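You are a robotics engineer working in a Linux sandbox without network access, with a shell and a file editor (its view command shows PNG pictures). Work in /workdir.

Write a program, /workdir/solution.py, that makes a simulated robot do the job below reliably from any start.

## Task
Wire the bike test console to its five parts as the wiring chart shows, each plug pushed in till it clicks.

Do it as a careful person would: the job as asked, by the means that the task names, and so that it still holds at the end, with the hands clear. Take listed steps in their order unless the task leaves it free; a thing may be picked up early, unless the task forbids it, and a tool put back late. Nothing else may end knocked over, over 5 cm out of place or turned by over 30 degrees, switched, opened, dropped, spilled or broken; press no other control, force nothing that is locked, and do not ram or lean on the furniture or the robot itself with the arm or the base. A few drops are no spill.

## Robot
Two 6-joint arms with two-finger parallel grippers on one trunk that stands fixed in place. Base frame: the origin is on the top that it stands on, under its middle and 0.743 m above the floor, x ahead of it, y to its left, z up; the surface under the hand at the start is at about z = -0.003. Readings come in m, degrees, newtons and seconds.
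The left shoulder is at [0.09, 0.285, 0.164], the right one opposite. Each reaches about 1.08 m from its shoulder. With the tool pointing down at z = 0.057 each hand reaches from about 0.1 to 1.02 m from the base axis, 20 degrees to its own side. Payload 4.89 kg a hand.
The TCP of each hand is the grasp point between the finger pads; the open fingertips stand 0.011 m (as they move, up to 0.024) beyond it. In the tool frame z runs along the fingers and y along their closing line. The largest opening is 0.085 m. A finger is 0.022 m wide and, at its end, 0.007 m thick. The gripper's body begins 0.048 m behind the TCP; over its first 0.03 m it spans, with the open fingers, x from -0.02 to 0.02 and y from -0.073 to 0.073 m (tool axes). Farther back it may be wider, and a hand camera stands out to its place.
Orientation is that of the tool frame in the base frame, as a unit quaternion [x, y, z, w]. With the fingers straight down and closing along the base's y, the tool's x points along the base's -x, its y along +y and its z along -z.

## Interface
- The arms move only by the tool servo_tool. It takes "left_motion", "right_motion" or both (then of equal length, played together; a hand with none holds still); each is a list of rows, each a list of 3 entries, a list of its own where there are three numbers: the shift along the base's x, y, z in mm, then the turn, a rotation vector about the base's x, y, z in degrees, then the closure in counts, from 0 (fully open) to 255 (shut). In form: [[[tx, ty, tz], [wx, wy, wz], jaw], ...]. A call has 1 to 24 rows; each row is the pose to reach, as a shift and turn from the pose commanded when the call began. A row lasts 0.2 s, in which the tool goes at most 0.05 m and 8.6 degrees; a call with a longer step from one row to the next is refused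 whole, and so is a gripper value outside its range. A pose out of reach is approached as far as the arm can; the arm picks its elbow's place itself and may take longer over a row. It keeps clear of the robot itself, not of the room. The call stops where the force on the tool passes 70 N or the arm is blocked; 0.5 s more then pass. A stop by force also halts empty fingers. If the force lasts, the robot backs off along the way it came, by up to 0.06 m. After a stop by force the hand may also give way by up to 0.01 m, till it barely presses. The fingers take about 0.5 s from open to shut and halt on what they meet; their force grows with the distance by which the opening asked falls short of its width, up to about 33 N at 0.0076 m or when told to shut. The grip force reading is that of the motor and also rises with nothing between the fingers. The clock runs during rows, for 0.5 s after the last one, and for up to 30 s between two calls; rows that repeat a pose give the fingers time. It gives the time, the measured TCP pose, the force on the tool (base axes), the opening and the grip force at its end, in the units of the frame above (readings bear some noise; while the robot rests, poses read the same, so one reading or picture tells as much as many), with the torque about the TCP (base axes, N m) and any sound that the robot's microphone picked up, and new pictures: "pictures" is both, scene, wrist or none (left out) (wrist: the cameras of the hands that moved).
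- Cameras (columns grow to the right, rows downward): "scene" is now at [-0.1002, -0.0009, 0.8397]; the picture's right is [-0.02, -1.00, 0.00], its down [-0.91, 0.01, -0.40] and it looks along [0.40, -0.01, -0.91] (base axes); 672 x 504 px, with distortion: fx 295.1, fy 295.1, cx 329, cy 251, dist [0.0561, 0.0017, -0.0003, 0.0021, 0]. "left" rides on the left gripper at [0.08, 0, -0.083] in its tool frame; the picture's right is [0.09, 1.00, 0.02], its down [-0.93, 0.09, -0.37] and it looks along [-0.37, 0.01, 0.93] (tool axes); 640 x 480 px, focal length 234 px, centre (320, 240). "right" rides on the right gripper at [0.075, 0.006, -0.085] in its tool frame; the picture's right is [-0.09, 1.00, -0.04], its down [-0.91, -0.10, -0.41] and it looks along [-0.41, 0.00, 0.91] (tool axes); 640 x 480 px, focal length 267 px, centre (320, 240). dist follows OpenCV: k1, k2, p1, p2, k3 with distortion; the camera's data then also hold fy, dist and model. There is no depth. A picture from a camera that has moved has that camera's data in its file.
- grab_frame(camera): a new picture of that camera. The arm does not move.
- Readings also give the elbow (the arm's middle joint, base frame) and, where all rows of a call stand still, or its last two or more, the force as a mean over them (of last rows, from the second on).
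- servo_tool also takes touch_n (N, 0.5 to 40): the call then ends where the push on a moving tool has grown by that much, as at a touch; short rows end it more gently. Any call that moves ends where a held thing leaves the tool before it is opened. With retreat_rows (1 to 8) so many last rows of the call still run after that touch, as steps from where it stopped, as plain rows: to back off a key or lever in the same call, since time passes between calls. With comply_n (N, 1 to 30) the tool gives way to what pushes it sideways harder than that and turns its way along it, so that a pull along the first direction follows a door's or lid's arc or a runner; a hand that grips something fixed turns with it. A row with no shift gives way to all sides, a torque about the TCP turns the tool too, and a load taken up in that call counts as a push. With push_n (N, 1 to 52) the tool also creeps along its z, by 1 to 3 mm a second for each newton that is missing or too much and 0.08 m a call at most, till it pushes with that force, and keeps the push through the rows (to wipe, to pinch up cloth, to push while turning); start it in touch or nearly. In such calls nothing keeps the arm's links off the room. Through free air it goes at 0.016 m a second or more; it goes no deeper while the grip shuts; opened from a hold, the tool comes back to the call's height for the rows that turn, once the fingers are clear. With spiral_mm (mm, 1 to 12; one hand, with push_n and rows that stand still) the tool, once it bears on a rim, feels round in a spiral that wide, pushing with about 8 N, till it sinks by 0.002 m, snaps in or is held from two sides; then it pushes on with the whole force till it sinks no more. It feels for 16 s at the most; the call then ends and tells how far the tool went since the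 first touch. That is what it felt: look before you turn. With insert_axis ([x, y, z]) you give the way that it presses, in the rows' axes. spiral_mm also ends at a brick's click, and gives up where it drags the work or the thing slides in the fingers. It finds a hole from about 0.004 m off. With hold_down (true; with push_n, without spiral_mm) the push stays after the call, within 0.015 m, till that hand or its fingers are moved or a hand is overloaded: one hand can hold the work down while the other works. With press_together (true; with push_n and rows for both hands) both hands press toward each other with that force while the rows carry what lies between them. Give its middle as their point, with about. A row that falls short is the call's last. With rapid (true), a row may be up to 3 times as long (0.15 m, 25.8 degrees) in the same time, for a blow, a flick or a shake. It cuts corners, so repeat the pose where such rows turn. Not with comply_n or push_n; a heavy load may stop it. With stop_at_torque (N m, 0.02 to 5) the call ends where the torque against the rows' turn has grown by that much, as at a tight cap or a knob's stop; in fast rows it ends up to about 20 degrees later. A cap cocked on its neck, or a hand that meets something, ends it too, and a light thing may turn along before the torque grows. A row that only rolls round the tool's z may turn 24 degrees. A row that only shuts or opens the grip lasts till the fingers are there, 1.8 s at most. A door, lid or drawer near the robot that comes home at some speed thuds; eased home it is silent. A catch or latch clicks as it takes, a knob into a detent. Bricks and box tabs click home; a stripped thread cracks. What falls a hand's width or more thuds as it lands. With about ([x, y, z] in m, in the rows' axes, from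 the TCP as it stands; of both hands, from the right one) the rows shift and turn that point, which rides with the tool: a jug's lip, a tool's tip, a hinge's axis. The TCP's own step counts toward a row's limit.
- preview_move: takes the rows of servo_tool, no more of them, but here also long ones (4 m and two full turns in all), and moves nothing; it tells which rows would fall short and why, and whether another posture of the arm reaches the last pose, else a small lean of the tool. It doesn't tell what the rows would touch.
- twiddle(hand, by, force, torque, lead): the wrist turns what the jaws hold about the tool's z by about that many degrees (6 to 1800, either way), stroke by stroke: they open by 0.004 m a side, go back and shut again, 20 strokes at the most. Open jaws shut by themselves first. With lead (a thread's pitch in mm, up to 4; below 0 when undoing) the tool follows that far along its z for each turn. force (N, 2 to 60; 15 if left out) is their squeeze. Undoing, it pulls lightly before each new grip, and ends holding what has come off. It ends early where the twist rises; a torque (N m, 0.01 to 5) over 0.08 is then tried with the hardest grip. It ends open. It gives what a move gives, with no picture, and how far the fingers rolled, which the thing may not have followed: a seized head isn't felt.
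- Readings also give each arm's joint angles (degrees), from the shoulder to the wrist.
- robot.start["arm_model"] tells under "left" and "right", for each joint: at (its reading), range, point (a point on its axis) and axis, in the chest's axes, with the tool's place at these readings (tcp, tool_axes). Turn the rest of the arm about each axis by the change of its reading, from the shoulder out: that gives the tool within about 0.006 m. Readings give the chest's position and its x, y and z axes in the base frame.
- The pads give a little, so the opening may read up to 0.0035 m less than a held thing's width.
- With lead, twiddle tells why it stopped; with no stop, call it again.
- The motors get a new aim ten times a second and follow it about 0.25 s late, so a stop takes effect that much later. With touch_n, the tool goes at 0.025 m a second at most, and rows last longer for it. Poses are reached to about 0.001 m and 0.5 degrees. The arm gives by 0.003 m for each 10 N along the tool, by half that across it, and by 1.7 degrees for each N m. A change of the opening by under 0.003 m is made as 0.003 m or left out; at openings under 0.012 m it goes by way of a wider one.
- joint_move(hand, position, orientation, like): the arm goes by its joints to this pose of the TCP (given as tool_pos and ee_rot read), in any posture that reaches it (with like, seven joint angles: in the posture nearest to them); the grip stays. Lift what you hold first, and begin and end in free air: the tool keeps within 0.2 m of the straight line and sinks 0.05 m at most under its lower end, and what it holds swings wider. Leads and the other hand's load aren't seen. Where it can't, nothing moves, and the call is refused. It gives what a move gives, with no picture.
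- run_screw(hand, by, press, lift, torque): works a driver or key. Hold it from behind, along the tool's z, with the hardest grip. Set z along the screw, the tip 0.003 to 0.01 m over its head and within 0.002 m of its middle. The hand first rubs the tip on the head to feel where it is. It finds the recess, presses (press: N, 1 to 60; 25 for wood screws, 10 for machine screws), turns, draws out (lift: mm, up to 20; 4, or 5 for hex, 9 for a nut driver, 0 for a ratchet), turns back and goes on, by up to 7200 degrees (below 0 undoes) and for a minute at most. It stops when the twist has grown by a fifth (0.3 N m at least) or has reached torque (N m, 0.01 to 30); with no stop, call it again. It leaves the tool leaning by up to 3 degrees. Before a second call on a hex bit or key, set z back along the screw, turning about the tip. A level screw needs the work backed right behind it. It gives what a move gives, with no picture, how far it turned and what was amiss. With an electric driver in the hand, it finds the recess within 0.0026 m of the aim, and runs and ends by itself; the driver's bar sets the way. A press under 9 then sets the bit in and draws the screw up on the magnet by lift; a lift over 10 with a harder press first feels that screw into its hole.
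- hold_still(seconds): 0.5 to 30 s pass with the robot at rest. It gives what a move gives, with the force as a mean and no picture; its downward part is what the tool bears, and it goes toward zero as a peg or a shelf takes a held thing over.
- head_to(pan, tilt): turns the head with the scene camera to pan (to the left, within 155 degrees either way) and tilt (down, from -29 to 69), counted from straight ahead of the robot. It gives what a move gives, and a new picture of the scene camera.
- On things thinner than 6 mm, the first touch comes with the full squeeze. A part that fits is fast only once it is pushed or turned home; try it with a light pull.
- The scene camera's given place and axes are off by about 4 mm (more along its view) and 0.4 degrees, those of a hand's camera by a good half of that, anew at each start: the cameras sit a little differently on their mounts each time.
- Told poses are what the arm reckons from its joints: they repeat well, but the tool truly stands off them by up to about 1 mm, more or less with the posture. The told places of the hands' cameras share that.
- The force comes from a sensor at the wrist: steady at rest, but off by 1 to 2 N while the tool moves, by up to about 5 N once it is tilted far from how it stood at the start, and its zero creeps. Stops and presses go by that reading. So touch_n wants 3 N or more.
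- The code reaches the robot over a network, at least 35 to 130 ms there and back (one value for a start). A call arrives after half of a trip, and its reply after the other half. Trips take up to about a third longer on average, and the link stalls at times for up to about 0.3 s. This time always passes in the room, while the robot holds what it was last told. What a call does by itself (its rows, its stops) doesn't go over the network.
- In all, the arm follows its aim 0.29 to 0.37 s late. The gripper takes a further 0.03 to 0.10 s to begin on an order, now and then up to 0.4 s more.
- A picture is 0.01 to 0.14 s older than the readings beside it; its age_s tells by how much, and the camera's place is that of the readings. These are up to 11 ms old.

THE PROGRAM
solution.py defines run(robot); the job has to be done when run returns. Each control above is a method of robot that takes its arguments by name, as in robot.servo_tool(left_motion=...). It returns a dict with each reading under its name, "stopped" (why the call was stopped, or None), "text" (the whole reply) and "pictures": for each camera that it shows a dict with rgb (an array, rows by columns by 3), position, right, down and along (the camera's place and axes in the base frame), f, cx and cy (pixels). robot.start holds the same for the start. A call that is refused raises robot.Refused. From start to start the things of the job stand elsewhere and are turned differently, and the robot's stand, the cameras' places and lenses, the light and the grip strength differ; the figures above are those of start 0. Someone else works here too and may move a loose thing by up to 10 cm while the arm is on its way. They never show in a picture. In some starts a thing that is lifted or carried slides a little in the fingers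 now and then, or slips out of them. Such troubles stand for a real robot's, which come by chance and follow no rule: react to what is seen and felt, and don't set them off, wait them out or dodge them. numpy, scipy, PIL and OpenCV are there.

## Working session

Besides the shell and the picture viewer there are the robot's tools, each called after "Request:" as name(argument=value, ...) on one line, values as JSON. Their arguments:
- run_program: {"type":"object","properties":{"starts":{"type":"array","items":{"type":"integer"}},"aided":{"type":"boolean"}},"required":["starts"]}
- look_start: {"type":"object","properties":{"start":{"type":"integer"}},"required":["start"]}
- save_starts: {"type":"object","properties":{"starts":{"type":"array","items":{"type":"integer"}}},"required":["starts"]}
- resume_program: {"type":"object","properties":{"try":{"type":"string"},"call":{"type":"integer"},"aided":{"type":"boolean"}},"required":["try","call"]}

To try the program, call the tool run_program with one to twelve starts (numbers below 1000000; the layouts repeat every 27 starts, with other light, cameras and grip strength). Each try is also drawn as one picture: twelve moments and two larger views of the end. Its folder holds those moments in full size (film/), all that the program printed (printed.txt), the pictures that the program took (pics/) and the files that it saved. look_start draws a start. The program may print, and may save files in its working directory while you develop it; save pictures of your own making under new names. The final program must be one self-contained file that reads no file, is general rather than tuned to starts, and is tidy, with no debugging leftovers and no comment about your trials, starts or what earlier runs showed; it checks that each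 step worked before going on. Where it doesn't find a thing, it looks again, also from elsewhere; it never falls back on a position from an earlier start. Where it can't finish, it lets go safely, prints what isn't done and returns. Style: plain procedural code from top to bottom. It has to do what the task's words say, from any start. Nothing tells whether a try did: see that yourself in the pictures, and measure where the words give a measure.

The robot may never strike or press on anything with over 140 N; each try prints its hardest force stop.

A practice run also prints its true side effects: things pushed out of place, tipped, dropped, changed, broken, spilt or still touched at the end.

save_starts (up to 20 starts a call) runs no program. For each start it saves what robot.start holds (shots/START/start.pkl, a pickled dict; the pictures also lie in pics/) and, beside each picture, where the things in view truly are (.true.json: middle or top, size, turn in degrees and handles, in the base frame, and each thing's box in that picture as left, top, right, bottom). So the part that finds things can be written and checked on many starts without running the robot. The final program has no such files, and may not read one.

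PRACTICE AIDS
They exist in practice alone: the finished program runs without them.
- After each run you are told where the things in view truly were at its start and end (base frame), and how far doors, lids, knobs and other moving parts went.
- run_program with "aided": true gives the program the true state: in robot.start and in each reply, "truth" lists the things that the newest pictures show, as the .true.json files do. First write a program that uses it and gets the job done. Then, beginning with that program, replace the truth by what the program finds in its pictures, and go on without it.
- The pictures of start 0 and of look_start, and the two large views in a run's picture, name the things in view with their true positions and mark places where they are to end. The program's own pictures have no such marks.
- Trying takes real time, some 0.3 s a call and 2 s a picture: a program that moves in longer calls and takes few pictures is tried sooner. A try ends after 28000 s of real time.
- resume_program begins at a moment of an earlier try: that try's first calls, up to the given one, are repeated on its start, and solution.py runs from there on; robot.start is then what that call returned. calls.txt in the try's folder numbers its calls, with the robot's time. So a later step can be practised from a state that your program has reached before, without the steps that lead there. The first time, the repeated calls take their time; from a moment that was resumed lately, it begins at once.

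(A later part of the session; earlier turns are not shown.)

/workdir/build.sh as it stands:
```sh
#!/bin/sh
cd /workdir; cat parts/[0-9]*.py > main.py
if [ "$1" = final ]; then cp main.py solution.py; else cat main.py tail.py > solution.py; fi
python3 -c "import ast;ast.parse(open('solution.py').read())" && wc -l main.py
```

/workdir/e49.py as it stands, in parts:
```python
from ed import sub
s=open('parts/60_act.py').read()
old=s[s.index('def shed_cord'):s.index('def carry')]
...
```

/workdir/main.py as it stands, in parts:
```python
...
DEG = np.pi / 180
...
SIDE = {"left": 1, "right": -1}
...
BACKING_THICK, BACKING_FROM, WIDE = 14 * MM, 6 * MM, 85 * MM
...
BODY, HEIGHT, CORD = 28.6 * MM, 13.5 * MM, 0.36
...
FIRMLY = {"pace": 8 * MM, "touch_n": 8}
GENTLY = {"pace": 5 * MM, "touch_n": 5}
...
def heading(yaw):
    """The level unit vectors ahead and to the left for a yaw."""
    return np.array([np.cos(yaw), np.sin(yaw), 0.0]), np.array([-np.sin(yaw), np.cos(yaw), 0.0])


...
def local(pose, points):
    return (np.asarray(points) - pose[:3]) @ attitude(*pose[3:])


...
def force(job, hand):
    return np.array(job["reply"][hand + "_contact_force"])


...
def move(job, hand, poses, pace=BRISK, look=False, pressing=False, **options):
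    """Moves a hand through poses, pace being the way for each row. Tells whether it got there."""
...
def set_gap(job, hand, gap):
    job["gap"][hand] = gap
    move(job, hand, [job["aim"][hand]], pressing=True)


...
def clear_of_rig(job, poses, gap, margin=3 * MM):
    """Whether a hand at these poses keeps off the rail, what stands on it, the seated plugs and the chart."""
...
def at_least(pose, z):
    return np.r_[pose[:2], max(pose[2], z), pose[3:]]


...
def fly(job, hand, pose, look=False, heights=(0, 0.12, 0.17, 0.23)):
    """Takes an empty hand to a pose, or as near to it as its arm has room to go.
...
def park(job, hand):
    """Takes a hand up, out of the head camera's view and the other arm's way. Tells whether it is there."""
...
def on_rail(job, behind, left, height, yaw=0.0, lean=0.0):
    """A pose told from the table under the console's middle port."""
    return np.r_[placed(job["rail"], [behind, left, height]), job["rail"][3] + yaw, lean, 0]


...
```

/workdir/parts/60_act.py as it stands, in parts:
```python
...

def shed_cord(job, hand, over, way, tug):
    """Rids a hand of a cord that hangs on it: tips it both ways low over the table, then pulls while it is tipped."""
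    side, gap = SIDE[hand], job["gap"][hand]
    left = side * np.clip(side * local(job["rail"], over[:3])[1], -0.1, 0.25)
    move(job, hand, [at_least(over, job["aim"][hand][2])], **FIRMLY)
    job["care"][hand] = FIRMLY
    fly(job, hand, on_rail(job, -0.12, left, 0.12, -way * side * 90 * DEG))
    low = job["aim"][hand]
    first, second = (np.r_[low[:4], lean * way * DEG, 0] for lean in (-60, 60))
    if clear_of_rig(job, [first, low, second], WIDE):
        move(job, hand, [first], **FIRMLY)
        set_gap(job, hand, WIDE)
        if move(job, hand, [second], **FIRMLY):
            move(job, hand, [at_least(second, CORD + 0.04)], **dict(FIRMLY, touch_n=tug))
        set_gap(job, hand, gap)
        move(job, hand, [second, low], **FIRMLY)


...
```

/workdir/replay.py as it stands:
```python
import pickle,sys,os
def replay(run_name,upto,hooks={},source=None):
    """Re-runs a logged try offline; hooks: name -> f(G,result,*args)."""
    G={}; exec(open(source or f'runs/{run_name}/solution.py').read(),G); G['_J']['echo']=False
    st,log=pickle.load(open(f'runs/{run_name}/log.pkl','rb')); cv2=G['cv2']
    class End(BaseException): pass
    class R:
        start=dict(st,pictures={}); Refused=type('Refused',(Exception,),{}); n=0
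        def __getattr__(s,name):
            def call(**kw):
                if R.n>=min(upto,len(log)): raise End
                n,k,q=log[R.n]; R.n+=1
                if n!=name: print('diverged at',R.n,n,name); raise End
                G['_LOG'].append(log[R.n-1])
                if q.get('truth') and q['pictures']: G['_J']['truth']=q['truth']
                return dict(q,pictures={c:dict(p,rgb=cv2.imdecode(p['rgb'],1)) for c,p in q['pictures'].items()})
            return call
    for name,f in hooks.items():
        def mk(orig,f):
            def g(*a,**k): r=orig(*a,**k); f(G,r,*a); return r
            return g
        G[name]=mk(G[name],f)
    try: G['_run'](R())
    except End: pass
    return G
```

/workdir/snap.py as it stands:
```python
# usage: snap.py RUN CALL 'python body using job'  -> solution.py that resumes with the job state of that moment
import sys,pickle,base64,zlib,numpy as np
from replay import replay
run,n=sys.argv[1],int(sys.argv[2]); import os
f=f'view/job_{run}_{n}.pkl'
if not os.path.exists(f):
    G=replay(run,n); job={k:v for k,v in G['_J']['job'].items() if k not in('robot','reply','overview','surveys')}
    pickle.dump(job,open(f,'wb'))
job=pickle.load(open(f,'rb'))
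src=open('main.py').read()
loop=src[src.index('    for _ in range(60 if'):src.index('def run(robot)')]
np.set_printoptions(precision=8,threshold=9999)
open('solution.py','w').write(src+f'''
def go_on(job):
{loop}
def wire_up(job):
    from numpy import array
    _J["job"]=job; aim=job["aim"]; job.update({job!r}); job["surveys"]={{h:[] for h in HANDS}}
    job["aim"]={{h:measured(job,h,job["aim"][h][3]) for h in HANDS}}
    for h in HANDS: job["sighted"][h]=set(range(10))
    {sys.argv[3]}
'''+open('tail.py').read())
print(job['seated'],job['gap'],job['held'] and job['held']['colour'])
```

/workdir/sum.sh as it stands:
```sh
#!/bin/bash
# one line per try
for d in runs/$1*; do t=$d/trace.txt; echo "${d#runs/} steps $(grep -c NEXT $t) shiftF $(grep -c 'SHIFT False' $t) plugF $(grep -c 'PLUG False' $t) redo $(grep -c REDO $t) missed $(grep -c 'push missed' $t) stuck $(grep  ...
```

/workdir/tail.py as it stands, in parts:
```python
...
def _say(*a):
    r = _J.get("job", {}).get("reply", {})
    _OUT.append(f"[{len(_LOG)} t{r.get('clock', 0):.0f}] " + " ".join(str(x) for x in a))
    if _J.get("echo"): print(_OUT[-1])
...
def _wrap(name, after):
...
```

```bash
cd /workdir && cp -r parts src/parts_v5 && awk 'length>120{print FILENAME": "FNR}' parts/*.py; ./build.sh && python3 snap.py 022_start101 634 'let_go(job,"left",0.018); print("caught",job["caught"])'; ls view/job_*; cat tail.py
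```

```text
1529 main.py
{2: np.float64(0.0), 8: np.float64(0.0), 9: np.float64(-0.4363323129985824), 4: np.float64(0.0), 7: np.float64(0.0), 3: np.float64(0.0), 6: np.float64(0.0), 1: np.float64(0.0), 5: 0.0} {'left': 0.018000000000000002, 'right': 0.085} None
view/job_022_start101_634.pkl
view/job_022_start101_683.pkl
view/job_022_start101_750.pkl


# ==== development harness ====
import pickle as _pk, traceback as _tb, time as _tm
np.set_printoptions(precision=1, suppress=True, linewidth=200, floatmode="fixed")
_LOG, _OUT, _J = [], [], {}
def _say(*a):
    r = _J.get("job", {}).get("reply", {})
    _OUT.append(f"[{len(_LOG)} t{r.get('clock', 0):.0f}] " + " ".join(str(x) for x in a))
    if _J.get("echo"): print(_OUT[-1])
class _Rec:
    def __init__(s, robot): s.r = robot; s.start = robot.start; s.Refused = robot.Refused
    def __getattr__(s, name):
        def call(**kw):
            r = getattr(s.r, name)(**kw)
            q = dict(r); q["pictures"] = {c: dict(p, rgb=cv2.imencode(".png", np.asarray(p["rgb"], np.uint8))[1]) for c, p in (r.get("pictures") or {}).items()}
            _LOG.append((name, kw, q))
            if r.get("truth") and r.get("pictures"): _J["truth"] = r["truth"]
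            heard = re.findall(r"heard:.*", r.get("text", ""))
            if r.get("stopped") or [h for h in heard if "snap" not in h]: _say("  !!", name, str(r.get("stopped"))[:150], heard)
            return r
        return call
def _rl(job, p): return np.r_[local(job["rail"], p[:3]) / MM, wrap(p[3] - job["rail"][3]) / DEG, np.array(p[4:]) / DEG]
def _sp(p): return np.r_[p[:3] / MM, p[3:] / DEG]
def _terr(job, colour, p):
    T = [t for t in _J.get("truth", []) if t["name"] == colour + " plug"]
    if not T or p is None: return ""
    c = placed(p, [plug_size(job, colour, "nose") / 2, 0, 0]); t = min(T, key=lambda t: np.linalg.norm(c - t["centre"]))
    return f"err {(c - t['centre']) @ attitude(p[3]) / MM} tilt {t.get('tilt')}"
def _wrap(name, after):
    if name not in globals(): return
    f = globals()[name]
    def g(*a, **k):
        if isinstance(a[0], dict) and "robot" in a[0]: _J["job"] = a[0]
        n = len(_LOG); r = f(*a, **k); _J["n0"] = n
        try: after(r, *a, **k)
        except Exception as e: _say("harness", name, repr(e))
        return r
    globals()[name] = g
def _push(r, job, hand, home, nose, *a):
    A = attitude(home[3]); s = ""
    for n, kw, q in _LOG[_J["n0"]:]:
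        d = (np.array(q[hand + "_tool_pos"]) - home[:3]) @ A / MM; F = np.array(q[hand + "_contact_force"]) @ A
        s += f" {d[0]:.1f}/{-F[0]:.0f}" + ("*" if "snap" in q["text"] else "")
    _say("    push", r, s, "side", d[1:], F[1:])
def _held(r, job, hand, *a):
    pose = measured(job, hand); s = ""; held = job["held"]
    S = job["sockets"][hand]; i = np.linalg.norm(S - pose[:3], axis=1).argmin()
    h = hole_in(hand_view(job, hand), S[i], job["rail"][3], SOCKET_KINDS[i], 3 * MM)
    if h is not None: s = f"hole {((h - S[i]) @ attitude(job['rail'][3]) / MM)[1:]}"
    p = np.r_[placed(pose, held["middle"]), pose[3], pose[4] - held["lean"], pose[5]]
    _say("    held", r, _sp(held["seat"])[[0, 2, 4]], "->", _sp(_J["ih"][0])[[0, 2, 4]], round(_J["ih"][1], 2), "SLIP" * bool(held["slip"].any()), _terr(job, held["colour"], p), s)
def _ip(job, p): return np.round(_rl(job, p)[[0, 1, 3]]).astype(int).tolist()
def _zpr(job, h, p): return np.r_[(p[2] - job["table"][h]) / MM, p[4:] / DEG]
_wrap("fit_plug", lambda r, *a, **k: _J.update(share=r[1]))
_wrap("in_hand", lambda r, *a, **k: _J.update(ih=r))
_wrap("rail_in", lambda r, *a: _say("rail", _sp(r[0]), round(float(r[1]), 2)))
_wrap("chart_in", lambda r, *a: r is None and _say("chart", r))
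_wrap("mount_error", lambda r, *a: _say("mount", _sp(r[0]), round(r[1], 2)))
_wrap("fit_sockets", lambda r, job, h: _say("sockets", h, r, _sp(job["rail"])[:4], round(job.get("scale", 0), 3), job["sighted"].get(h)))
_wrap("pick_hand", lambda r, job, s: _say("NEXT", s["colour"], _ip(job, s["pose"]), "->", s["socket"], r, "DRAW" * bool(s["draw"]), round(float(s["cost"]), 1)))
_wrap("look_down", lambda r, job, h, p: _say("  look", [(q["colour"][0], *_ip(job, q["pose"]), round(float(q["share"]), 2)) for q in r["plugs"] if distance(q["pose"], p) < 0.05]))
_wrap("plugging_hold", lambda r, job, h, g, plug, *a: r is None and _say("  no room", _zpr(job, h, plug["pose"])))
_wrap("hover", lambda r, job, h, plug, hold, grip: _say("    hover", None if r is None else _zpr(job, h, r), np.round(_J["share"], 2).tolist(), _terr(job, plug["colour"], r)))
_wrap("take", lambda r, job, h, hold, grip, *a: _say("    take", r, "lean", round(grip[4] / DEG), "step", hold["step"], "w/gap/tips", np.array([hold["width"], hold["gap"], hold["tips"]]) / MM, "read", round(finger_gap(job, h) / MM, 1)))
_wrap("pick_up", lambda r, job, *a: r or _say("    pick_up failed", _J.get("ih") and (_sp(_J["ih"][0]), _J["ih"][1])))
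_wrap("still_held", _held)
_wrap("push", _push)
_wrap("shift_plug", lambda r, job, h, g, plug, goal, tries: _say("  SHIFT", r, "goal" * (goal is not None), "to", _ip(job, job["aim"][h])))
_wrap("tip_over", lambda r, *a: _say("  TIP", r))
_wrap("shed_cord", lambda r, *a: _say("  SHED"))
_wrap("nose_clear", lambda r, *a: r or _say("  FOULED"))
_wrap("redo_lead", lambda r, job, c: _say("REDO", c))
_wrap("deliver", lambda r, *a: _say("  PLUG", r))
_wrap("look_at_seats", lambda r, job, ss: _say("seats", r[0], {s: p and round(float(p["out"]) / MM, 1) for s, p in zip(ss, r[1])}))
_run = run
def run(robot):
    try: _run(_Rec(robot))
    except Exception: _say(_tb.format_exc()); print("CRASH", _tb.format_exc()[-300:])
    if _J.get("echo") is None:
        open("trace.txt", "w").write("\n".join(_OUT) + "\n")
        _pk.dump(({k: v for k, v in robot.start.items() if k != "pictures"}, _LOG), open("log.pkl", "wb"))
```

Request:
resume_program(try="022_start101", call=634)

```text
start 101: the program ran to its end; ended at 1239 s after 17 calls; force stops 0; side effects: none; picture: runs/028_start101/film.png
truly, at the start (base frame, m): red lead middle [0.255, 0.268, -0.001]; red plug middle [0.357, 0.295, 0.002], turned -81.0 degrees; red plug middle [0.37, 0.265, 0.003], turned -92.0 degrees; blue lead middle [0.265, 0.022, -0.002]; blue plug middle [0.382, -0.003, 0.002], turned -125.0 degrees; blue plug middle [0.352, -0.074, 0.002], turned -137.0 degrees; yellow lead middle [0.214, -0.258, -0.002]; yellow plug middle [0.362, -0.244, 0.002], turned -93.0 degrees; yellow plug middle [0.28, -0.282, 0.002], turned -62.0 degrees; green lead middle [0.294, 0.196, 0.0]; green plug middle [0.361, 0.173, 0.003], turned -130.0 degrees; green plug middle [0.411, 0.136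, 0.002], turned -107.0 degrees; white lead middle [0.247, -0.122, -0.002]; white plug middle [0.317, -0.136, 0.002], turned -125.0 degrees; white plug middle [0.376, -0.195, 0.002], turned -119.0 degrees; wiring chart middle [0.644, -0.084, 0.186], turned -103.0 degrees
truly, at the end (base frame, m): red lead middle [0.419, 0.184, 0.059]; red plug middle [0.511, 0.285, 0.037], turned -103.0 degrees; red plug middle [0.348, 0.135, 0.005], turned -67.0 degrees; blue lead middle [0.433, 0.098, 0.052]; blue plug middle [0.447, 0.004, 0.037], turned 77.0 degrees; blue plug middle [0.484, 0.168, 0.037], turned -103.0 degrees; yellow lead middle [0.323, -0.084, 0.02]; yellow plug middle [0.438, -0.037, 0.037], turned -103.0 degrees; yellow plug middle [0.396, -0.222, 0.037], turned -103.0 degrees; green lead middle [0.327, -0.143, 0.015]; green plug middle [0.428, -0.078, 0.037], turned -103.0 degrees; green plug middle [0.375, -0.309, 0.037], turned -105.0 degrees; white lead middle [0.307, -0.228, 0.011]; white plug middle [0.416, -0.119, 0.037], turned -100.0 degrees; white plug middle [0.353, -0.402, 0.037], turned -104.0 degrees
caught 0
Not done: the red lead is not home in the console.
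```

```bash
cd /workdir && cat runs/028_start101/trace.txt; cat calls.py; python3 calls.py 028_start101 0-20
```

```text
[3 t1171]   !! servo_tool stopped in row 4 (left hand): the force on the tool changed by as much as was asked; the commanded pose now lies on the row's line, as far along as th []
[13 t1216]   SHED
import pickle,sys,re
st,log=pickle.load(open(f'/workdir/runs/{sys.argv[1]}/log.pkl','rb'))
for a in sys.argv[2:]:
  a=[int(x) for x in a.split('-')]
  for i in range(a[0],a[-1]+1):
    n,k,q=log[i-1]
    if n!='servo_tool': continue
    h='left' if 'left_motion' in k else 'right'; m=k[h+'_motion']
    ex=[l[:170] for l in q['text'].split('\n') if not re.match(r'(left|right)_|chest|head|clock|.*joints allow|picture',l)]
    print(i,h[0],len(m),[round(x,1) for x in m[-1][0]],q[h+'_tool_pos'],q[h+'_contact_force'],q[h+'_moment'],round(q[h+'_finger_gap']*1000,1),*ex[:2])
0 l 7 [-8.1, 0.6, 46.4] [0.2997, 0.179, 0.6202] [-0.2, -0.9, -1.1] [0.13, -0.01, -0.03] 17.9
1 l 1 [0.0, 0.0, 0.0] [0.4021, 0.1681, 0.0228] [-0.4, -0.3, -0.5] [0.03, -0.07, -0.02] 18.4
2 l 24 [0.0, 0.0, 187.2] [0.4026, 0.1683, 0.2088] [0.3, 0.4, -2.5] [0.01, -0.06, -0.06] 18.4
3 l 24 [-44.3, 5.2, 177.9] [0.4011, 0.1684, 0.2155] [0.8, 1.2, -3.0] [-0.04, -0.02, -0.03] 18.4 stopped in row 4 (left hand): the force on the tool changed by as much as was asked; the commanded pose now lies on the row's line, as far along as the tool got
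4 l 1 [0.9, -0.3, 0.0] [0.4024, 0.1676, 0.2153] [0.7, 1.0, -2.9] [-0.02, -0.03, -0.04] 18.4
5 l 16 [-30.8, 7.0, -99.3] [0.3711, 0.174, 0.1165] [-0.3, -0.8, -0.2] [0.12, -0.02, 0.0] 18.4
6 l 8 [0.0, 0.0, 0.0] [0.3716, 0.1743, 0.1171] [0.7, 0.0, -0.4] [0.01, 0.04, 0.13] 18.4
7 l 1 [0.0, 0.0, 0.0] [0.3717, 0.1744, 0.117] [1.1, 0.2, -0.6] [0.03, 0.05, 0.15] 85.1
8 l 16 [0.0, 0.0, 0.0] [0.3715, 0.1746, 0.1166] [-1.0, -1.6, -0.7] [0.0, -0.08, 0.07] 85.1
9 l 24 [0.0, 0.0, 189.2] [0.3709, 0.1746, 0.3059] [-1.6, -2.0, -1.2] [0.01, -0.11, 0.11] 85.1
10 l 12 [0.0, 0.0, 94.6] [0.3711, 0.1743, 0.4008] [-1.6, -1.5, -0.9] [-0.03, -0.14, 0.13] 85.1
11 l 1 [0.0, 0.0, 0.0] [0.3711, 0.1743, 0.4007] [-1.8, -1.3, -0.9] [-0.05, -0.16, 0.16] 17.9
12 l 24 [0.0, 0.0, -189.2] [0.3715, 0.1742, 0.2115] [-1.4, -1.7, -0.4] [0.05, -0.13, 0.15] 17.9
13 l 20 [0.0, 0.0, -94.6] [0.3708, 0.1747, 0.1168] [-0.6, -0.5, -0.2] [0.06, -0.09, -0.02] 17.9
14 l 12 [0.0, 0.0, 93.8] [0.3707, 0.1748, 0.2104] [-0.6, -0.4, -0.8] [0.05, -0.1, -0.03] 17.9
15 l 24 [-30.9, 2.1, 177.9] [0.3401, 0.1765, 0.3882] [-0.2, -0.5, -1.2] [0.06, -0.01, -0.02] 17.9
16 l 24 [-32.2, 2.2, 185.7] [0.3079, 0.1787, 0.5741] [-0.1, -0.5, -1.1] [0.09, -0.01, -0.02] 17.9
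17 l 7 [-8.1, 0.6, 46.4] [0.2997, 0.179, 0.6202] [-0.2, -0.9, -1.1] [0.13, -0.01, -0.03] 17.9Traceback (most recent call last):
  File "/workdir/calls.py", line 6, in <module>
    n,k,q=log[i-1]
          ~~~^^^^^
IndexError: list index out of range
```

View /workdir/runs/028_start101/film.png

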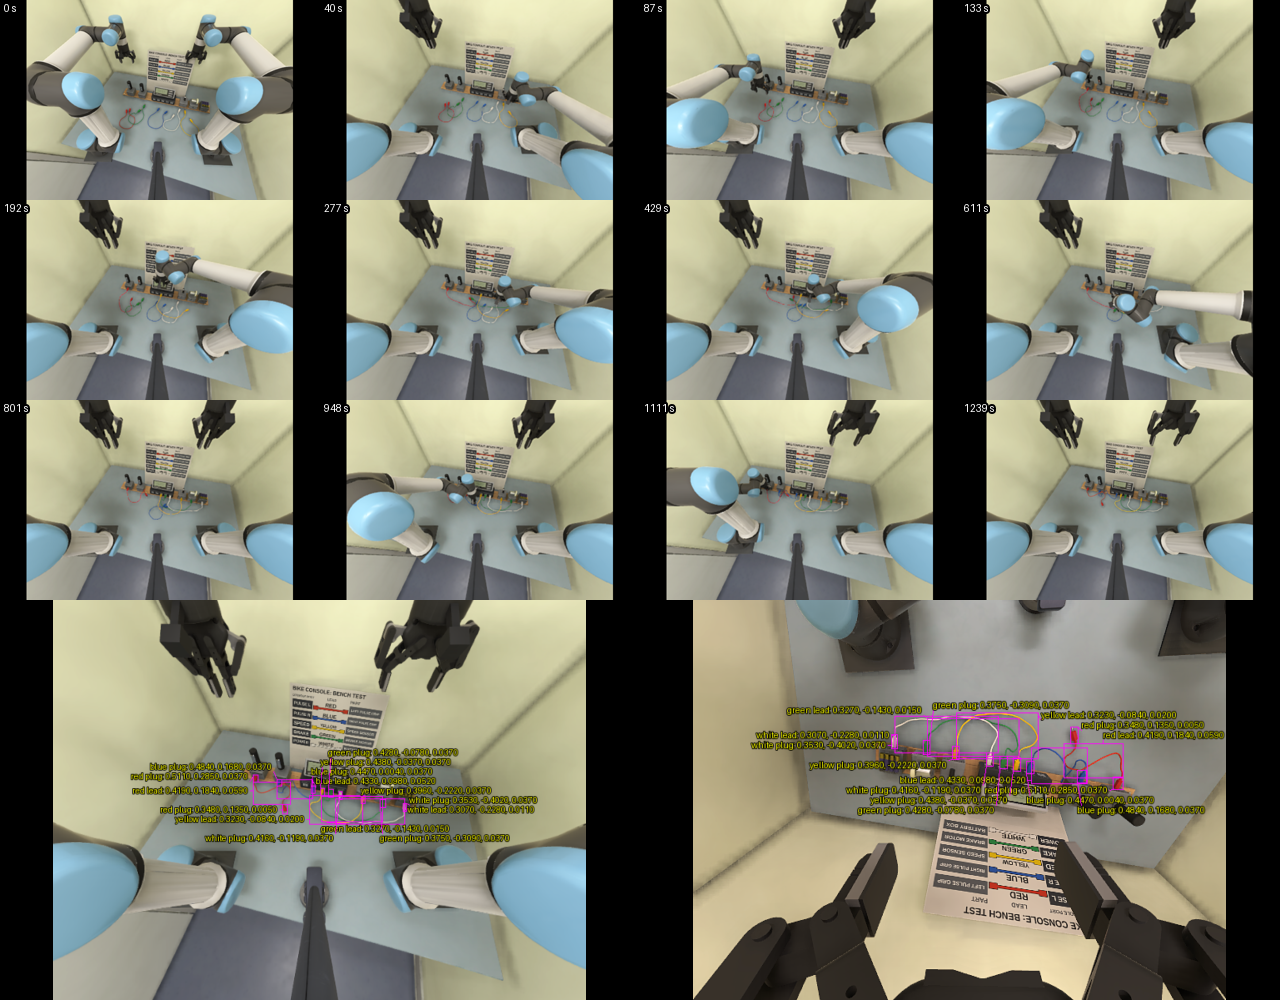

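```bash
cd /workdir && cat replay.py; ls runs | grep -E '^01[5-9]'; cat > snap0.py <<'EOF'
# usage: snap0.py RUN CALL HAND : resume build that only lets go, with a job rebuilt from the old try's trace
import sys,re,numpy as np
run,n,hand=sys.argv[1],int(sys.argv[2]),sys.argv[3]
t=open(f'runs/{run}/trace.txt').read()
print([l for l in t.split('\n') if 'sockets' in l][:3])
for l in t.split('\n'):
    m=re.match(r'\[(\d+) ',l)
    if m and n-12<int(m.group(1))<n+25: print(l[:200])
EOF
python3 snap0.py 015_start36 397 left; python3 snap.py 015_start36 397 'let_go(job,"left",0.022); print("caught",job["caught"])'
```

```text
import pickle,sys,os
def replay(run_name,upto,hooks={},source=None):
    """Re-runs a logged try offline; hooks: name -> f(G,result,*args)."""
    G={}; exec(open(source or f'runs/{run_name}/solution.py').read(),G); G['_J']['echo']=False
    st,log=pickle.load(open(f'runs/{run_name}/log.pkl','rb')); cv2=G['cv2']
    class End(BaseException): pass
    class R:
        start=dict(st,pictures={}); Refused=type('Refused',(Exception,),{}); n=0
        def __getattr__(s,name):
            def call(**kw):
                if R.n>=min(upto,len(log)): raise End
                n,k,q=log[R.n]; R.n+=1
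                if n!=name: print('diverged at',R.n,n,name); raise End
                G['_LOG'].append(log[R.n-1])
                if q.get('truth') and q['pictures']: G['_J']['truth']=q['truth']
                return dict(q,pictures={c:dict(p,rgb=cv2.imdecode(p['rgb'],1)) for c,p in q['pictures'].items()})
            return call
    for name,f in hooks.items():
        def mk(orig,f):
            def g(*a,**k): r=orig(*a,**k); f(G,r,*a); return r
            return g
        G[name]=mk(G[name],f)
    try: G['_run'](R())
    except End: pass
    return G
015_start28
015_start31
015_start33
015_start34
015_start36
015_start38
015_start39
015_start40
015_start57
015_start62
016_start36
017_start2
017_start33
017_start34
017_start36
017_start39
017_start40
017_start57
017_start63
017_start66
017_start67
018_start34
018_start54
018_start55
018_start58
018_start60
018_start61
018_start65
018_start67
018_start90
018_start94
019_start94
['[8 t21] sockets left True [453.4  66.1  -2.5 -12.7] 0.948 {0, 1, 2, 3, 4, 5, 6, 7, 8}', '[14 t38] sockets right True [453.3  66.5  -1.4 -12.8] 0.947 {0, 1, 2, 3, 4, 6, 7, 8}', '[115 t183] sockets right True [453.3  66.5  -1.4 -12.8] 0.948 {0, 1, 2, 3, 4, 6, 7, 8, 9}']
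[387 t620]     take True lean 15 step 0 w/gap/tips [12.8 23.8  1.0] read 12.7
[392 t626]   !! servo_tool stopped in row 6 (left hand): the force on the tool changed by as much as was asked; the commanded pose now lies on the row's line, as far along as th []
[394 t628]   !! servo_tool stopped in row 4 (left hand): the force on the tool changed by as much as was asked; the commanded pose now lies on the row's line, as far along as th []
[398 t638]   !! servo_tool stopped in row 16 (left hand): the force on the tool changed by as much as was asked; the commanded pose now lies on the row's line, as far along as t []
[400 t644]   !! servo_tool stopped in row 3 (left hand): the force on the tool changed by as much as was asked; the commanded pose now lies on the row's line, as far along as th []
[402 t647]   !! servo_tool stopped in row 3 (left hand): the force on the tool changed by as much as was asked; the commanded pose now lies on the row's line, as far along as th []
[404 t649]   !! servo_tool stopped in row 4 (left hand): the force on the tool changed by as much as was asked; the commanded pose now lies on the row's line, as far along as th []
[405 t651]   PLUG False
[406 t651]   !! servo_tool stopped in row 5 (left hand): the force on the tool passed its limit at 94 N (the readings are from after the stop); the commanded pose is now the mea []
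[407 t654]   !! servo_tool stopped in row 3 (left hand): the force on the tool passed its limit at 85 N (the readings are from after the stop); the commanded pose is now the mea []
[413 t658] NEXT blue [-126, -36, -17] -> 6 left DRAW 3.2
[414 t662]   look [('b', -127, -35, -13, 0.8)]
[415 t664]   no room [6.6 0.0 0.0]
[421 t668]     hover [6.4 0.0 0.0] [0.8, 0.86, 0.28] err [0.7 0.0 0.9] tilt 90
{5: np.float64(0.0), 2: np.float64(0.0), 9: np.float64(0.0), 8: np.float64(0.0), 0: np.float64(0.0), 4: np.float64(0.0), 7: np.float64(0.0), 3: np.float64(0.0)} {'left': np.float64(0.023793951845638935), 'right': 0.018000000000000002} None
```

Request:
resume_program(try="015_start36", call=397)

```text
start 36: the program ran to its end; ended at 710 s after 16 calls; force stops 0; side effects: none; picture: runs/029_start36/film.png
truly, at the start (base frame, m): red lead middle [0.269, 0.442, 0.0]; red plug middle [0.348, 0.438, 0.003], turned -110.0 degrees; red plug middle [0.378, 0.361, 0.004], turned -161.0 degrees; blue lead middle [0.255, 0.081, -0.001]; blue plug middle [0.402, 0.001, 0.003], turned -112.0 degrees; blue plug middle [0.282, 0.034, 0.003], turned -116.0 degrees; yellow lead middle [0.222, -0.112, 0.0]; yellow plug middle [0.314, -0.184, 0.003], turned -138.0 degrees; yellow plug middle [0.277, -0.216, 0.003], turned -142.0 degrees; green lead middle [0.315, 0.255, -0.001]; green plug middle [0.438, 0.17, 0.003], turned -124.0 degrees; green plug middle [0.359, 0.198, 0.003], turned -119.0 degrees; white lead middle [0.246, -0.097, 0.0]; white plug middle [0.36, -0.103, 0.003], turned -105.0 degrees; white plug middle [0.348, -0.149, 0.003], turned -104.0 degrees; wiring chart middle [0.649, 0.032, 0.19], turned -102.0 degrees
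truly, at the end (base frame, m): red lead middle [0.413, 0.281, 0.033]; red plug middle [0.464, 0.145, 0.036], turned -103.0 degrees; red plug middle [0.519, 0.39, 0.036], turned -103.0 degrees; blue lead middle [0.284, 0.101, -0.001]; blue plug middle [0.399, 0.003, 0.003], turned -128.0 degrees; blue plug middle [0.327, 0.057, 0.003], turned -116.0 degrees; yellow lead middle [0.318, -0.004, 0.012]; yellow plug middle [0.445, 0.068, 0.036], turned -102.0 degrees; yellow plug middle [0.404, -0.118, 0.036], turned -103.0 degrees; green lead middle [0.326, -0.031, 0.025]; green plug middle [0.436, 0.029, 0.037], turned -104.0 degrees; green plug middle [0.383, -0.205, 0.037], turned -105.0 degrees; white lead middle [0.305, -0.135, 0.013]; white plug middle [0.427, -0.01, 0.037], turned -102.0 degrees; white plug middle [0.361, -0.297, 0.037], turned -104.0 degrees
caught 0
Not done: the blue lead is not home in the console.
Not done: the blue lead is not home in its part.
```

```bash
cd /workdir && cut -c1-150 runs/029_start36/trace.txt; python3 calls.py 029_start36 1-60 2>/dev/null | cut -c1-150; python3 snap.py 015_start40 419 'let_go(job,"right",0.022); print("caught",job["caught"])'
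```

```text
[2 t644]   !! servo_tool stopped in row 10 (left hand): the force on the tool changed by as much as was asked; the commanded pose now lies on the row'
[4 t648]   !! servo_tool stopped in row 12 (left hand): the force on the tool changed by as much as was asked; the commanded pose now lies on the row'
[5 t651]   !! servo_tool stopped in row 5 (left hand): the force on the tool changed by as much as was asked; the commanded pose now lies on the row's
[12 t686]   SHED
1 l 1 [0.0, 0.0, 0.0] [0.3133, 0.067, 0.0274] [0.6, -2.2, 0.5] [-0.04, -0.1, 0.03] 20.9
2 l 23 [0.0, 0.0, 182.5] [0.3129, 0.0666, 0.0923] [1.9, -4.1, -1.4] [-0.07, -0.1, 0.05] 20.9 stopped in row 10 (left hand): the force on the tool chan
3 l 1 [0.1, -0.1, 0.0] [0.3125, 0.0665, 0.0922] [2.7, -4.6, -1.7] [-0.1, -0.1, 0.03] 20.9
4 l 13 [16.4, -3.7, 26.3] [0.3255, 0.0608, 0.1119] [1.2, -2.7, -1.0] [-0.09, -0.02, 0.04] 20.9 stopped in row 12 (left hand): the force on the tool ch
5 l 9 [0.0, 0.0, 0.0] [0.3258, 0.0573, 0.1127] [2.7, -6.0, -1.7] [-0.29, 0.03, 0.13] 20.9 stopped in row 5 (left hand): the force on the tool changed 
6 l 1 [0.0, 0.0, 0.0] [0.3316, 0.055, 0.1097] [20.2, -7.4, -13.8] [-0.22, -0.39, 0.06] 83.3
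7 l 10 [-0.3, 3.5, -0.8] [0.3255, 0.0623, 0.1123] [-1.0, -3.2, 0.1] [0.22, -0.08, 0.13] 85.2
8 l 24 [0.0, 0.0, 186.9] [0.3251, 0.0628, 0.2993] [-1.2, -3.5, -0.1] [0.24, -0.12, 0.15] 85.2
9 l 13 [0.0, 0.0, 101.2] [0.3254, 0.0626, 0.4007] [-0.8, -3.4, 0.4] [0.28, -0.09, 0.1] 85.2
10 l 1 [0.0, 0.0, 0.0] [0.3255, 0.0626, 0.4007] [-0.7, -3.2, 0.3] [0.25, -0.07, 0.09] 22.1
11 l 24 [0.0, 0.0, -186.9] [0.3253, 0.0623, 0.2136] [-0.9, -3.0, 0.7] [0.29, -0.08, 0.13] 22.1
12 l 21 [0.0, 0.0, -101.2] [0.3255, 0.0625, 0.1121] [0.5, 0.0, 0.0] [0.0, 0.06, -0.01] 22.1
13 l 13 [0.0, 0.0, 98.1] [0.3252, 0.0628, 0.2101] [0.4, -0.1, -0.4] [0.01, 0.04, -0.03] 22.1
14 l 24 [-10.9, 50.8, 174.6] [0.3142, 0.1136, 0.3848] [0.1, -0.5, -0.1] [0.07, 0.02, -0.02] 22.1
15 l 24 [-11.3, 53.0, 182.2] [0.3034, 0.1661, 0.567] [0.3, 0.0, -0.4] [0.0, 0.04, -0.01] 22.1
16 l 8 [-3.3, 15.5, 53.1] [0.2998, 0.1813, 0.6198] [0.1, 0.0, -0.4] [0.0, 0.01, 0.0] 22.1
{0: np.float64(0.0), 9: np.float64(0.0), 6: np.float64(0.0), 2: np.float64(0.0), 4: np.float64(0.0), 5: np.float64(0.4363323129985824), 7: np.float64(0.0), 1: np.float64(0.0), 8: np.float64(0.0)} {'left': 0.0222, 'right': np.float64(0.02694205691776875)} None
```

Request:
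resume_program(try="015_start40", call=419)

```text
start 40: the program ran to its end; ended at 750 s after 20 calls; force stops 0; side effects: ct white lead is still touched; picture: runs/030_start40/film.png
truly, at the start (base frame, m): red lead middle [0.108, 0.259, -0.006]; red plug middle [0.229, 0.222, -0.002], turned -126.0 degrees; red plug middle [0.199, 0.227, -0.002], turned -110.0 degrees; blue lead middle [0.286, -0.157, -0.006]; blue plug middle [0.372, -0.118, -0.002], turned -50.0 degrees; blue plug middle [0.432, -0.187, -0.002], turned -77.0 degrees; yellow lead middle [0.329, -0.365, -0.006]; yellow plug middle [0.411, -0.269, -0.002], turned -62.0 degrees; yellow plug middle [0.459, -0.371, -0.002], turned -80.0 degrees; green lead middle [0.204, 0.124, -0.006]; green plug middle [0.289, 0.178, -0.002], turned -87.0 degrees; green plug middle [0.337, 0.13, -0.002], turned -95.0 degrees; white lead middle [0.241, -0.319, -0.005]; white plug middle [0.283, -0.252, -0.002], turned -43.0 degrees; white plug middle [0.356, -0.233, -0.002], turned -52.0 degrees; wiring chart middle [0.618, 0.004, 0.186], turned -76.0 degrees
truly, at the end (base frame, m): red lead middle [0.268, 0.115, 0.008]; red plug middle [0.334, 0.273, 0.031], turned -75.0 degrees; red plug middle [0.395, 0.032, 0.031], turned -76.0 degrees; blue lead middle [0.274, 0.048, 0.008]; blue plug middle [0.363, 0.157, 0.031], turned -76.0 degrees; blue plug middle [0.405, -0.008, 0.031], turned -75.0 degrees; yellow lead middle [0.335, -0.142, 0.043]; yellow plug middle [0.415, -0.047, 0.031], turned -76.0 degrees; yellow plug middle [0.46, -0.231, 0.032], turned -76.0 degrees; green lead middle [0.33, -0.253, 0.004]; green plug middle [0.38, -0.093, -0.002], turned -44.0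 degrees; green plug middle [0.482, -0.319, 0.032], turned -76.0 degrees; white lead middle [0.4, -0.243, 0.055]; white plug middle [0.502, -0.41, 0.031], turned -81.0 degrees; wiring chart middle [0.618, 0.004, 0.186], turned -76.0 degrees
caught 1
Not done: the green lead is not home in the console.
```

```bash
cd /workdir && cut -c1-150 runs/030_start40/trace.txt; python3 calls.py 030_start40 1-60 2>/dev/null | cut -c1-150
```

```text
[2 t723]   !! servo_tool stopped in row 6 (right hand): the force on the tool changed by as much as was asked; the commanded pose now lies on the row'
[4 t726]   !! servo_tool stopped in row 6 (right hand): the force on the tool changed by as much as was asked; the commanded pose now lies on the row'
[4 t728]   SHED
[5 t728]   !! servo_tool stopped in row 2 (right hand): the force on the tool changed by as much as was asked; the commanded pose now lies on the row'
[7 t731]   !! servo_tool stopped in row 5 (right hand): the force on the tool changed by as much as was asked; the commanded pose now lies on the row'
[7 t732]   SHED
[8 t732]   !! servo_tool stopped in row 3 (right hand): the force on the tool changed by as much as was asked; the commanded pose now lies on the row'
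[10 t735]   !! servo_tool stopped in row 5 (right hand): the force on the tool changed by as much as was asked; the commanded pose now lies on the row
[10 t737]   SHED
[11 t737]   !! servo_tool stopped in row 2 (right hand): the force on the tool changed by as much as was asked; the commanded pose now lies on the row
[13 t739]   !! servo_tool stopped in row 5 (right hand): the force on the tool changed by as much as was asked; the commanded pose now lies on the row
[13 t741]   SHED
[14 t741]   !! servo_tool stopped in row 2 (right hand): the force on the tool changed by as much as was asked; the commanded pose now lies on the row
[16 t743]   !! servo_tool stopped in row 5 (right hand): the force on the tool changed by as much as was asked; the commanded pose now lies on the row
[16 t745]   SHED
[17 t745]   !! servo_tool stopped in row 3 (right hand): the force on the tool changed by as much as was asked; the commanded pose now lies on the row
[19 t747]   !! servo_tool stopped in row 5 (right hand): the force on the tool changed by as much as was asked; the commanded pose now lies on the row
[19 t749]   SHED
[20 t749]   !! servo_tool stopped in row 3 (right hand): the force on the tool changed by as much as was asked; the commanded pose now lies on the row
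1 r 1 [0.0, 0.0, 0.0] [0.3626, -0.104, 0.0207] [0.3, -0.7, 0.1] [0.04, 0.05, 0.04] 22.1
2 r 24 [0.0, 0.0, 189.3] [0.3626, -0.1042, 0.0527] [1.1, -1.6, -1.4] [0.06, 0.06, 0.04] 22.1 stopped in row 6 (right hand): the force on the tool chan
3 r 1 [0.0, 0.3, 0.0] [0.363, -0.1037, 0.0522] [1.0, -1.6, -1.6] [0.05, 0.07, 0.03] 22.1
4 r 14 [-46.6, -11.6, 58.9] [0.3544, -0.1077, 0.0626] [2.6, -2.5, -2.7] [0.07, 0.1, 0.0] 22.5 stopped in row 6 (right hand): the force on the tool cha
5 r 19 [0.0, 0.0, 147.4] [0.3548, -0.1085, 0.0648] [3.2, -2.5, -3.9] [0.04, 0.12, 0.0] 22.5 stopped in row 2 (right hand): the force on the tool chang
6 r 3 [7.8, 4.6, 0.0] [0.3622, -0.1032, 0.0658] [2.1, -4.4, -2.4] [0.08, 0.05, 0.08] 22.5
7 r 15 [-46.6, -11.6, 46.8] [0.357, -0.1079, 0.0706] [3.2, -5.3, -2.2] [0.1, 0.07, 0.11] 22.5 stopped in row 5 (right hand): the force on the tool cha
8 r 18 [0.0, 0.0, 139.4] [0.3576, -0.1092, 0.075] [4.5, -4.9, -4.2] [0.11, 0.09, 0.1] 22.5 stopped in row 3 (right hand): the force on the tool change
9 r 2 [5.0, 5.3, 0.0] [0.3613, -0.1029, 0.0746] [3.7, -6.6, -3.8] [0.07, 0.09, 0.06] 22.9
10 r 14 [-46.6, -11.6, 36.6] [0.3572, -0.1056, 0.0751] [4.0, -5.3, -4.7] [0.09, 0.06, 0.02] 22.9 stopped in row 5 (right hand): the force on the tool 
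11 r 17 [0.0, 0.0, 134.9] [0.3584, -0.1074, 0.0777] [4.5, -4.1, -5.3] [0.0, 0.14, -0.01] 22.5 stopped in row 2 (right hand): the force on the tool cha
12 r 2 [4.2, 3.5, 0.0] [0.3611, -0.1028, 0.077] [4.6, -7.6, -5.4] [0.1, 0.09, 0.08] 22.9
13 r 15 [-46.6, -11.6, 33.9] [0.3589, -0.1071, 0.0775] [4.8, -5.3, -4.6] [0.03, 0.12, 0.09] 22.9 stopped in row 5 (right hand): the force on the tool 
14 r 17 [0.0, 0.0, 132.5] [0.3593, -0.1078, 0.0787] [4.5, -5.2, -5.3] [0.11, 0.09, 0.09] 22.9 stopped in row 2 (right hand): the force on the tool cha
15 r 2 [3.3, 3.9, 0.0] [0.3616, -0.1038, 0.0785] [3.9, -6.7, -5.8] [0.09, 0.04, 0.07] 22.9
16 r 14 [-46.6, -11.6, 32.9] [0.3586, -0.1067, 0.0787] [4.3, -4.7, -6.1] [0.04, 0.08, -0.01] 22.9 stopped in row 5 (right hand): the force on the tool
17 r 17 [0.0, 0.0, 131.3] [0.3602, -0.1094, 0.0841] [5.9, -4.8, -9.5] [0.07, 0.21, -0.02] 22.9 stopped in row 3 (right hand): the force on the tool ch
18 r 2 [2.4, 5.5, 0.0] [0.3628, -0.1047, 0.0829] [5.3, -7.5, -9.4] [0.09, 0.12, 0.02] 22.9
19 r 15 [-46.6, -11.6, 27.5] [0.3605, -0.1083, 0.0824] [4.9, -5.3, -7.1] [0.09, 0.07, 0.07] 22.9 stopped in row 5 (right hand): the force on the tool 
20 r 16 [0.0, 0.0, 127.6] [0.3621, -0.1104, 0.0858] [5.2, -4.0, -8.6] [0.06, 0.12, 0.06] 22.5 stopped in row 3 (right hand): the force on the tool cha
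```

```bash
cd /workdir && sed -n '/^def let_go/,/^def carry/p' src/parts_v4/60_act.py; ls runs/030_start40 runs/030_start40/film; python3 snap0.py 015_start40 419 right
```

```text
def let_go(job, hand, gap):
    """Opens the fingers and lifts them off. Where a cord hangs on them, they give it slack, turn and try again."""
    set_gap(job, hand, gap)
    job["held"] = None
    lowest = job["aim"][hand][2] + 0.02
    for tug, slack, turn in ((5, 0, 0), (5, 0.05, 0), (7, 0.05, 50), (10, 0.05, -100), (18, 0.03, 50), (35, 0, 0)):
        pull = force(job, hand) / (np.linalg.norm(force(job, hand)) + 0.1)
        eased = at_least(job["aim"][hand] + np.r_[slack * pull, turn * DEG, 0, 0], lowest)
        if slack and clear_of_rig(job, [eased], gap):
            move(job, hand, [eased], **GENTLY)
        if move(job, hand, [at_least(job["aim"][hand], 0.21)], pace=8 * MM, touch_n=tug) or not job["reply"]["stopped"]:
            return


def carry(job, hand, way, look=False):
runs/030_start40:
calls.txt
film
film.png
log.pkl
printed.txt
solution.py
trace.txt

runs/030_start40/film:
00_0s.png
01_26s.png
02_67s.png
03_94s.png
04_138s.png
05_174s.png
06_248s.png
07_315s.png
08_435s.png
09_543s.png
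10_711s.png
11_750s.png
['[8 t22] sockets left True [421.9 -44.9  -8.6  14.1] 0.964 {0, 1, 2, 3, 4, 5, 6, 7, 8}', '[14 t39] sockets right True [422.0 -44.5  -8.2  14.0] 0.965 {0, 1, 2, 3, 4, 6, 7, 8, 9}', '[20 t48] sockets right True [422.0 -44.5  -8.4  14.0] 0.966 {0, 1, 2, 3, 4, 5, 6, 7, 8, 9}']
[410 t704]     take True lean 8 step 0 w/gap/tips [15.9 26.9  1.0] read 16.0
[414 t710]   !! servo_tool stopped in row 4 (right hand): the force on the tool changed by as much as was asked; the commanded pose now lies on the row's line, as far along as t []
[416 t711]   !! servo_tool stopped in row 7 (right hand): the force on the tool changed by as much as was asked; the commanded pose now lies on the row's line, as far along as t []
[420 t722]   !! servo_tool stopped in row 10 (right hand): the force on the tool changed by as much as was asked; the commanded pose now lies on the row's line, as far along as  []
[422 t726]   !! servo_tool stopped in row 9 (right hand): the force on the tool changed by as much as was asked; the commanded pose now lies on the row's line, as far along as t []
[424 t730]   !! servo_tool stopped in row 6 (right hand): the force on the tool changed by as much as was asked; the commanded pose now lies on the row's line, as far along as t []
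[427 t741]   PLUG False
[430 t744] NEXT green [-62, -42, 31] -> 3 right  0.0
[431 t749]   look [('g', -58, -42, 30, 0.98)]
[434 t754]     hover [ 6.4 -0.0  0.0] [0.97, 0.98, 0.82] err [ 0.5  0.2 -0.1] tilt 90
[437 t761]     take True lean 0 step 0 w/gap/tips [15.9 21.9  1.0] read 17.2
[442 t776]   SHIFT True goal to [-106, -14, 50]
```

View /workdir/runs/030_start40/film.png

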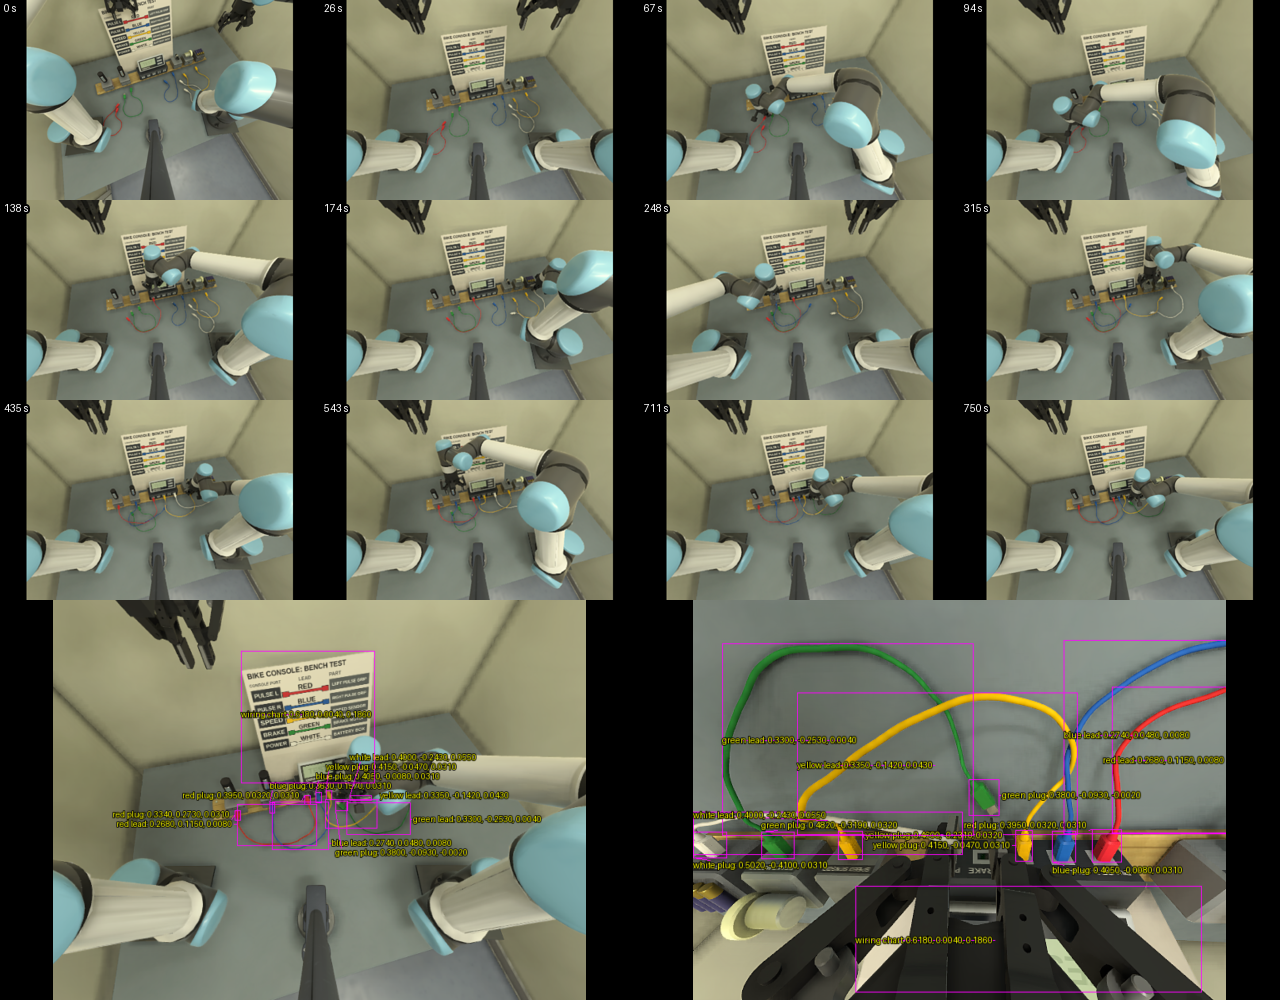

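```bash
cd /workdir && cat > e50.py <<'EOF'
s=open('parts/60_act.py').read()
a=s.index('def shed_cord'); b=s.index('def carry')
s=s[:a]+'''def give_slack(job, hand, lowest, turn):
    """Yields to the pull of a cord that hangs on a hand, along the rail if that is in the way, and turns the hand."""
    pull, ahead = force(job, hand) / (np.linalg.norm(force(job, hand)) + 0.1), heading(job["rail"][3])[0]
    for way in (pull, pull - ahead * (pull @ ahead)):
        eased = at_least(job["aim"][hand] + np.r_[0.05 * way, turn, 0, 0], lowest)
        if clear_of_rig(job, [eased], job["gap"][hand]):
            move(job, hand, [eased], **GENTLY)
            return


def shed_cord(job, hand, way, tug):
    """Rids a hand of a cord that hangs on it: tips it both ways low over the table, then pulls while it is tipped."""
    side, gap = SIDE[hand], job["gap"][hand]
    left = side * np.clip(side * local(job["rail"], job["aim"][hand][:3])[1], -0.1, 0.25)
    job["care"][hand] = FIRMLY
    fly(job, hand, on_rail(job, -0.12, left, 0.12, -way * side * 90 * DEG))
    low = job["aim"][hand]
    first, second = (np.r_[low[:4], lean * way * DEG, 0] for lean in (-60, 60))
    if clear_of_rig(job, [first, low, second], WIDE):
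        if move(job, hand, [first], **FIRMLY):
            set_gap(job, hand, WIDE)
        if move(job, hand, [second], **FIRMLY):
            move(job, hand, [at_least(second, CORD + 0.04)], **dict(FIRMLY, touch_n=tug))
        set_gap(job, hand, gap)
        move(job, hand, [second, low], **FIRMLY)


def let_go(job, hand, gap):
    """Opens the fingers and parks the hand, feeling all the way for the tug of a cord that may hang on it."""
    set_gap(job, hand, gap)
    job["held"], lowest = None, job["aim"][hand][2] + 0.02
    remedies = ((0, 0), (0, 0), (50, 0), (-100, 0), (50, 6), (0, 6), (0, 14), (0, 14), (0, 30), (0, 30))
    for attempt, (turn, tug) in enumerate(remedies):
        if attempt:
            give_slack(job, hand, lowest, turn * DEG)
        if tug:
            shed_cord(job, hand, (-1) ** attempt, tug)
        job["care"][hand] = dict(FIRMLY, touch_n=max(5, 0.7 * tug))
        move(job, hand, [at_least(job["aim"][hand], 0.21)], **job["care"][hand])
        if not job["reply"]["stopped"] and (park(job, hand) or not job["reply"]["stopped"]):
            return
    job["caught"] += 1


'''+s[b:]
open('parts/60_act.py','w').write(s)
t=open('tail.py').read()
t=t.replace('_wrap("shed_cord"','_wrap("give_slack", lambda r, *a: _say("  SLACK"))\n_wrap("shed_cord"')
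open('tail.py','w').write(t)
EOF
python3 e50.py; sed -i 's/ shed \$(grep -c SHED \$t)/ slack $(grep -c SLACK $t) shed $(grep -c SHED $t)/' sum.sh; ./build.sh; python3 snap.py 015_start40 419 'let_go(job,"right",0.022); print("caught",job["caught"])'
```

```text
1541 main.py
{0: np.float64(0.0), 9: np.float64(0.0), 6: np.float64(0.0), 2: np.float64(0.0), 4: np.float64(0.0), 5: np.float64(0.4363323129985824), 7: np.float64(0.0), 1: np.float64(0.0), 8: np.float64(0.0)} {'left': 0.0222, 'right': np.float64(0.02694205691776875)} None
```

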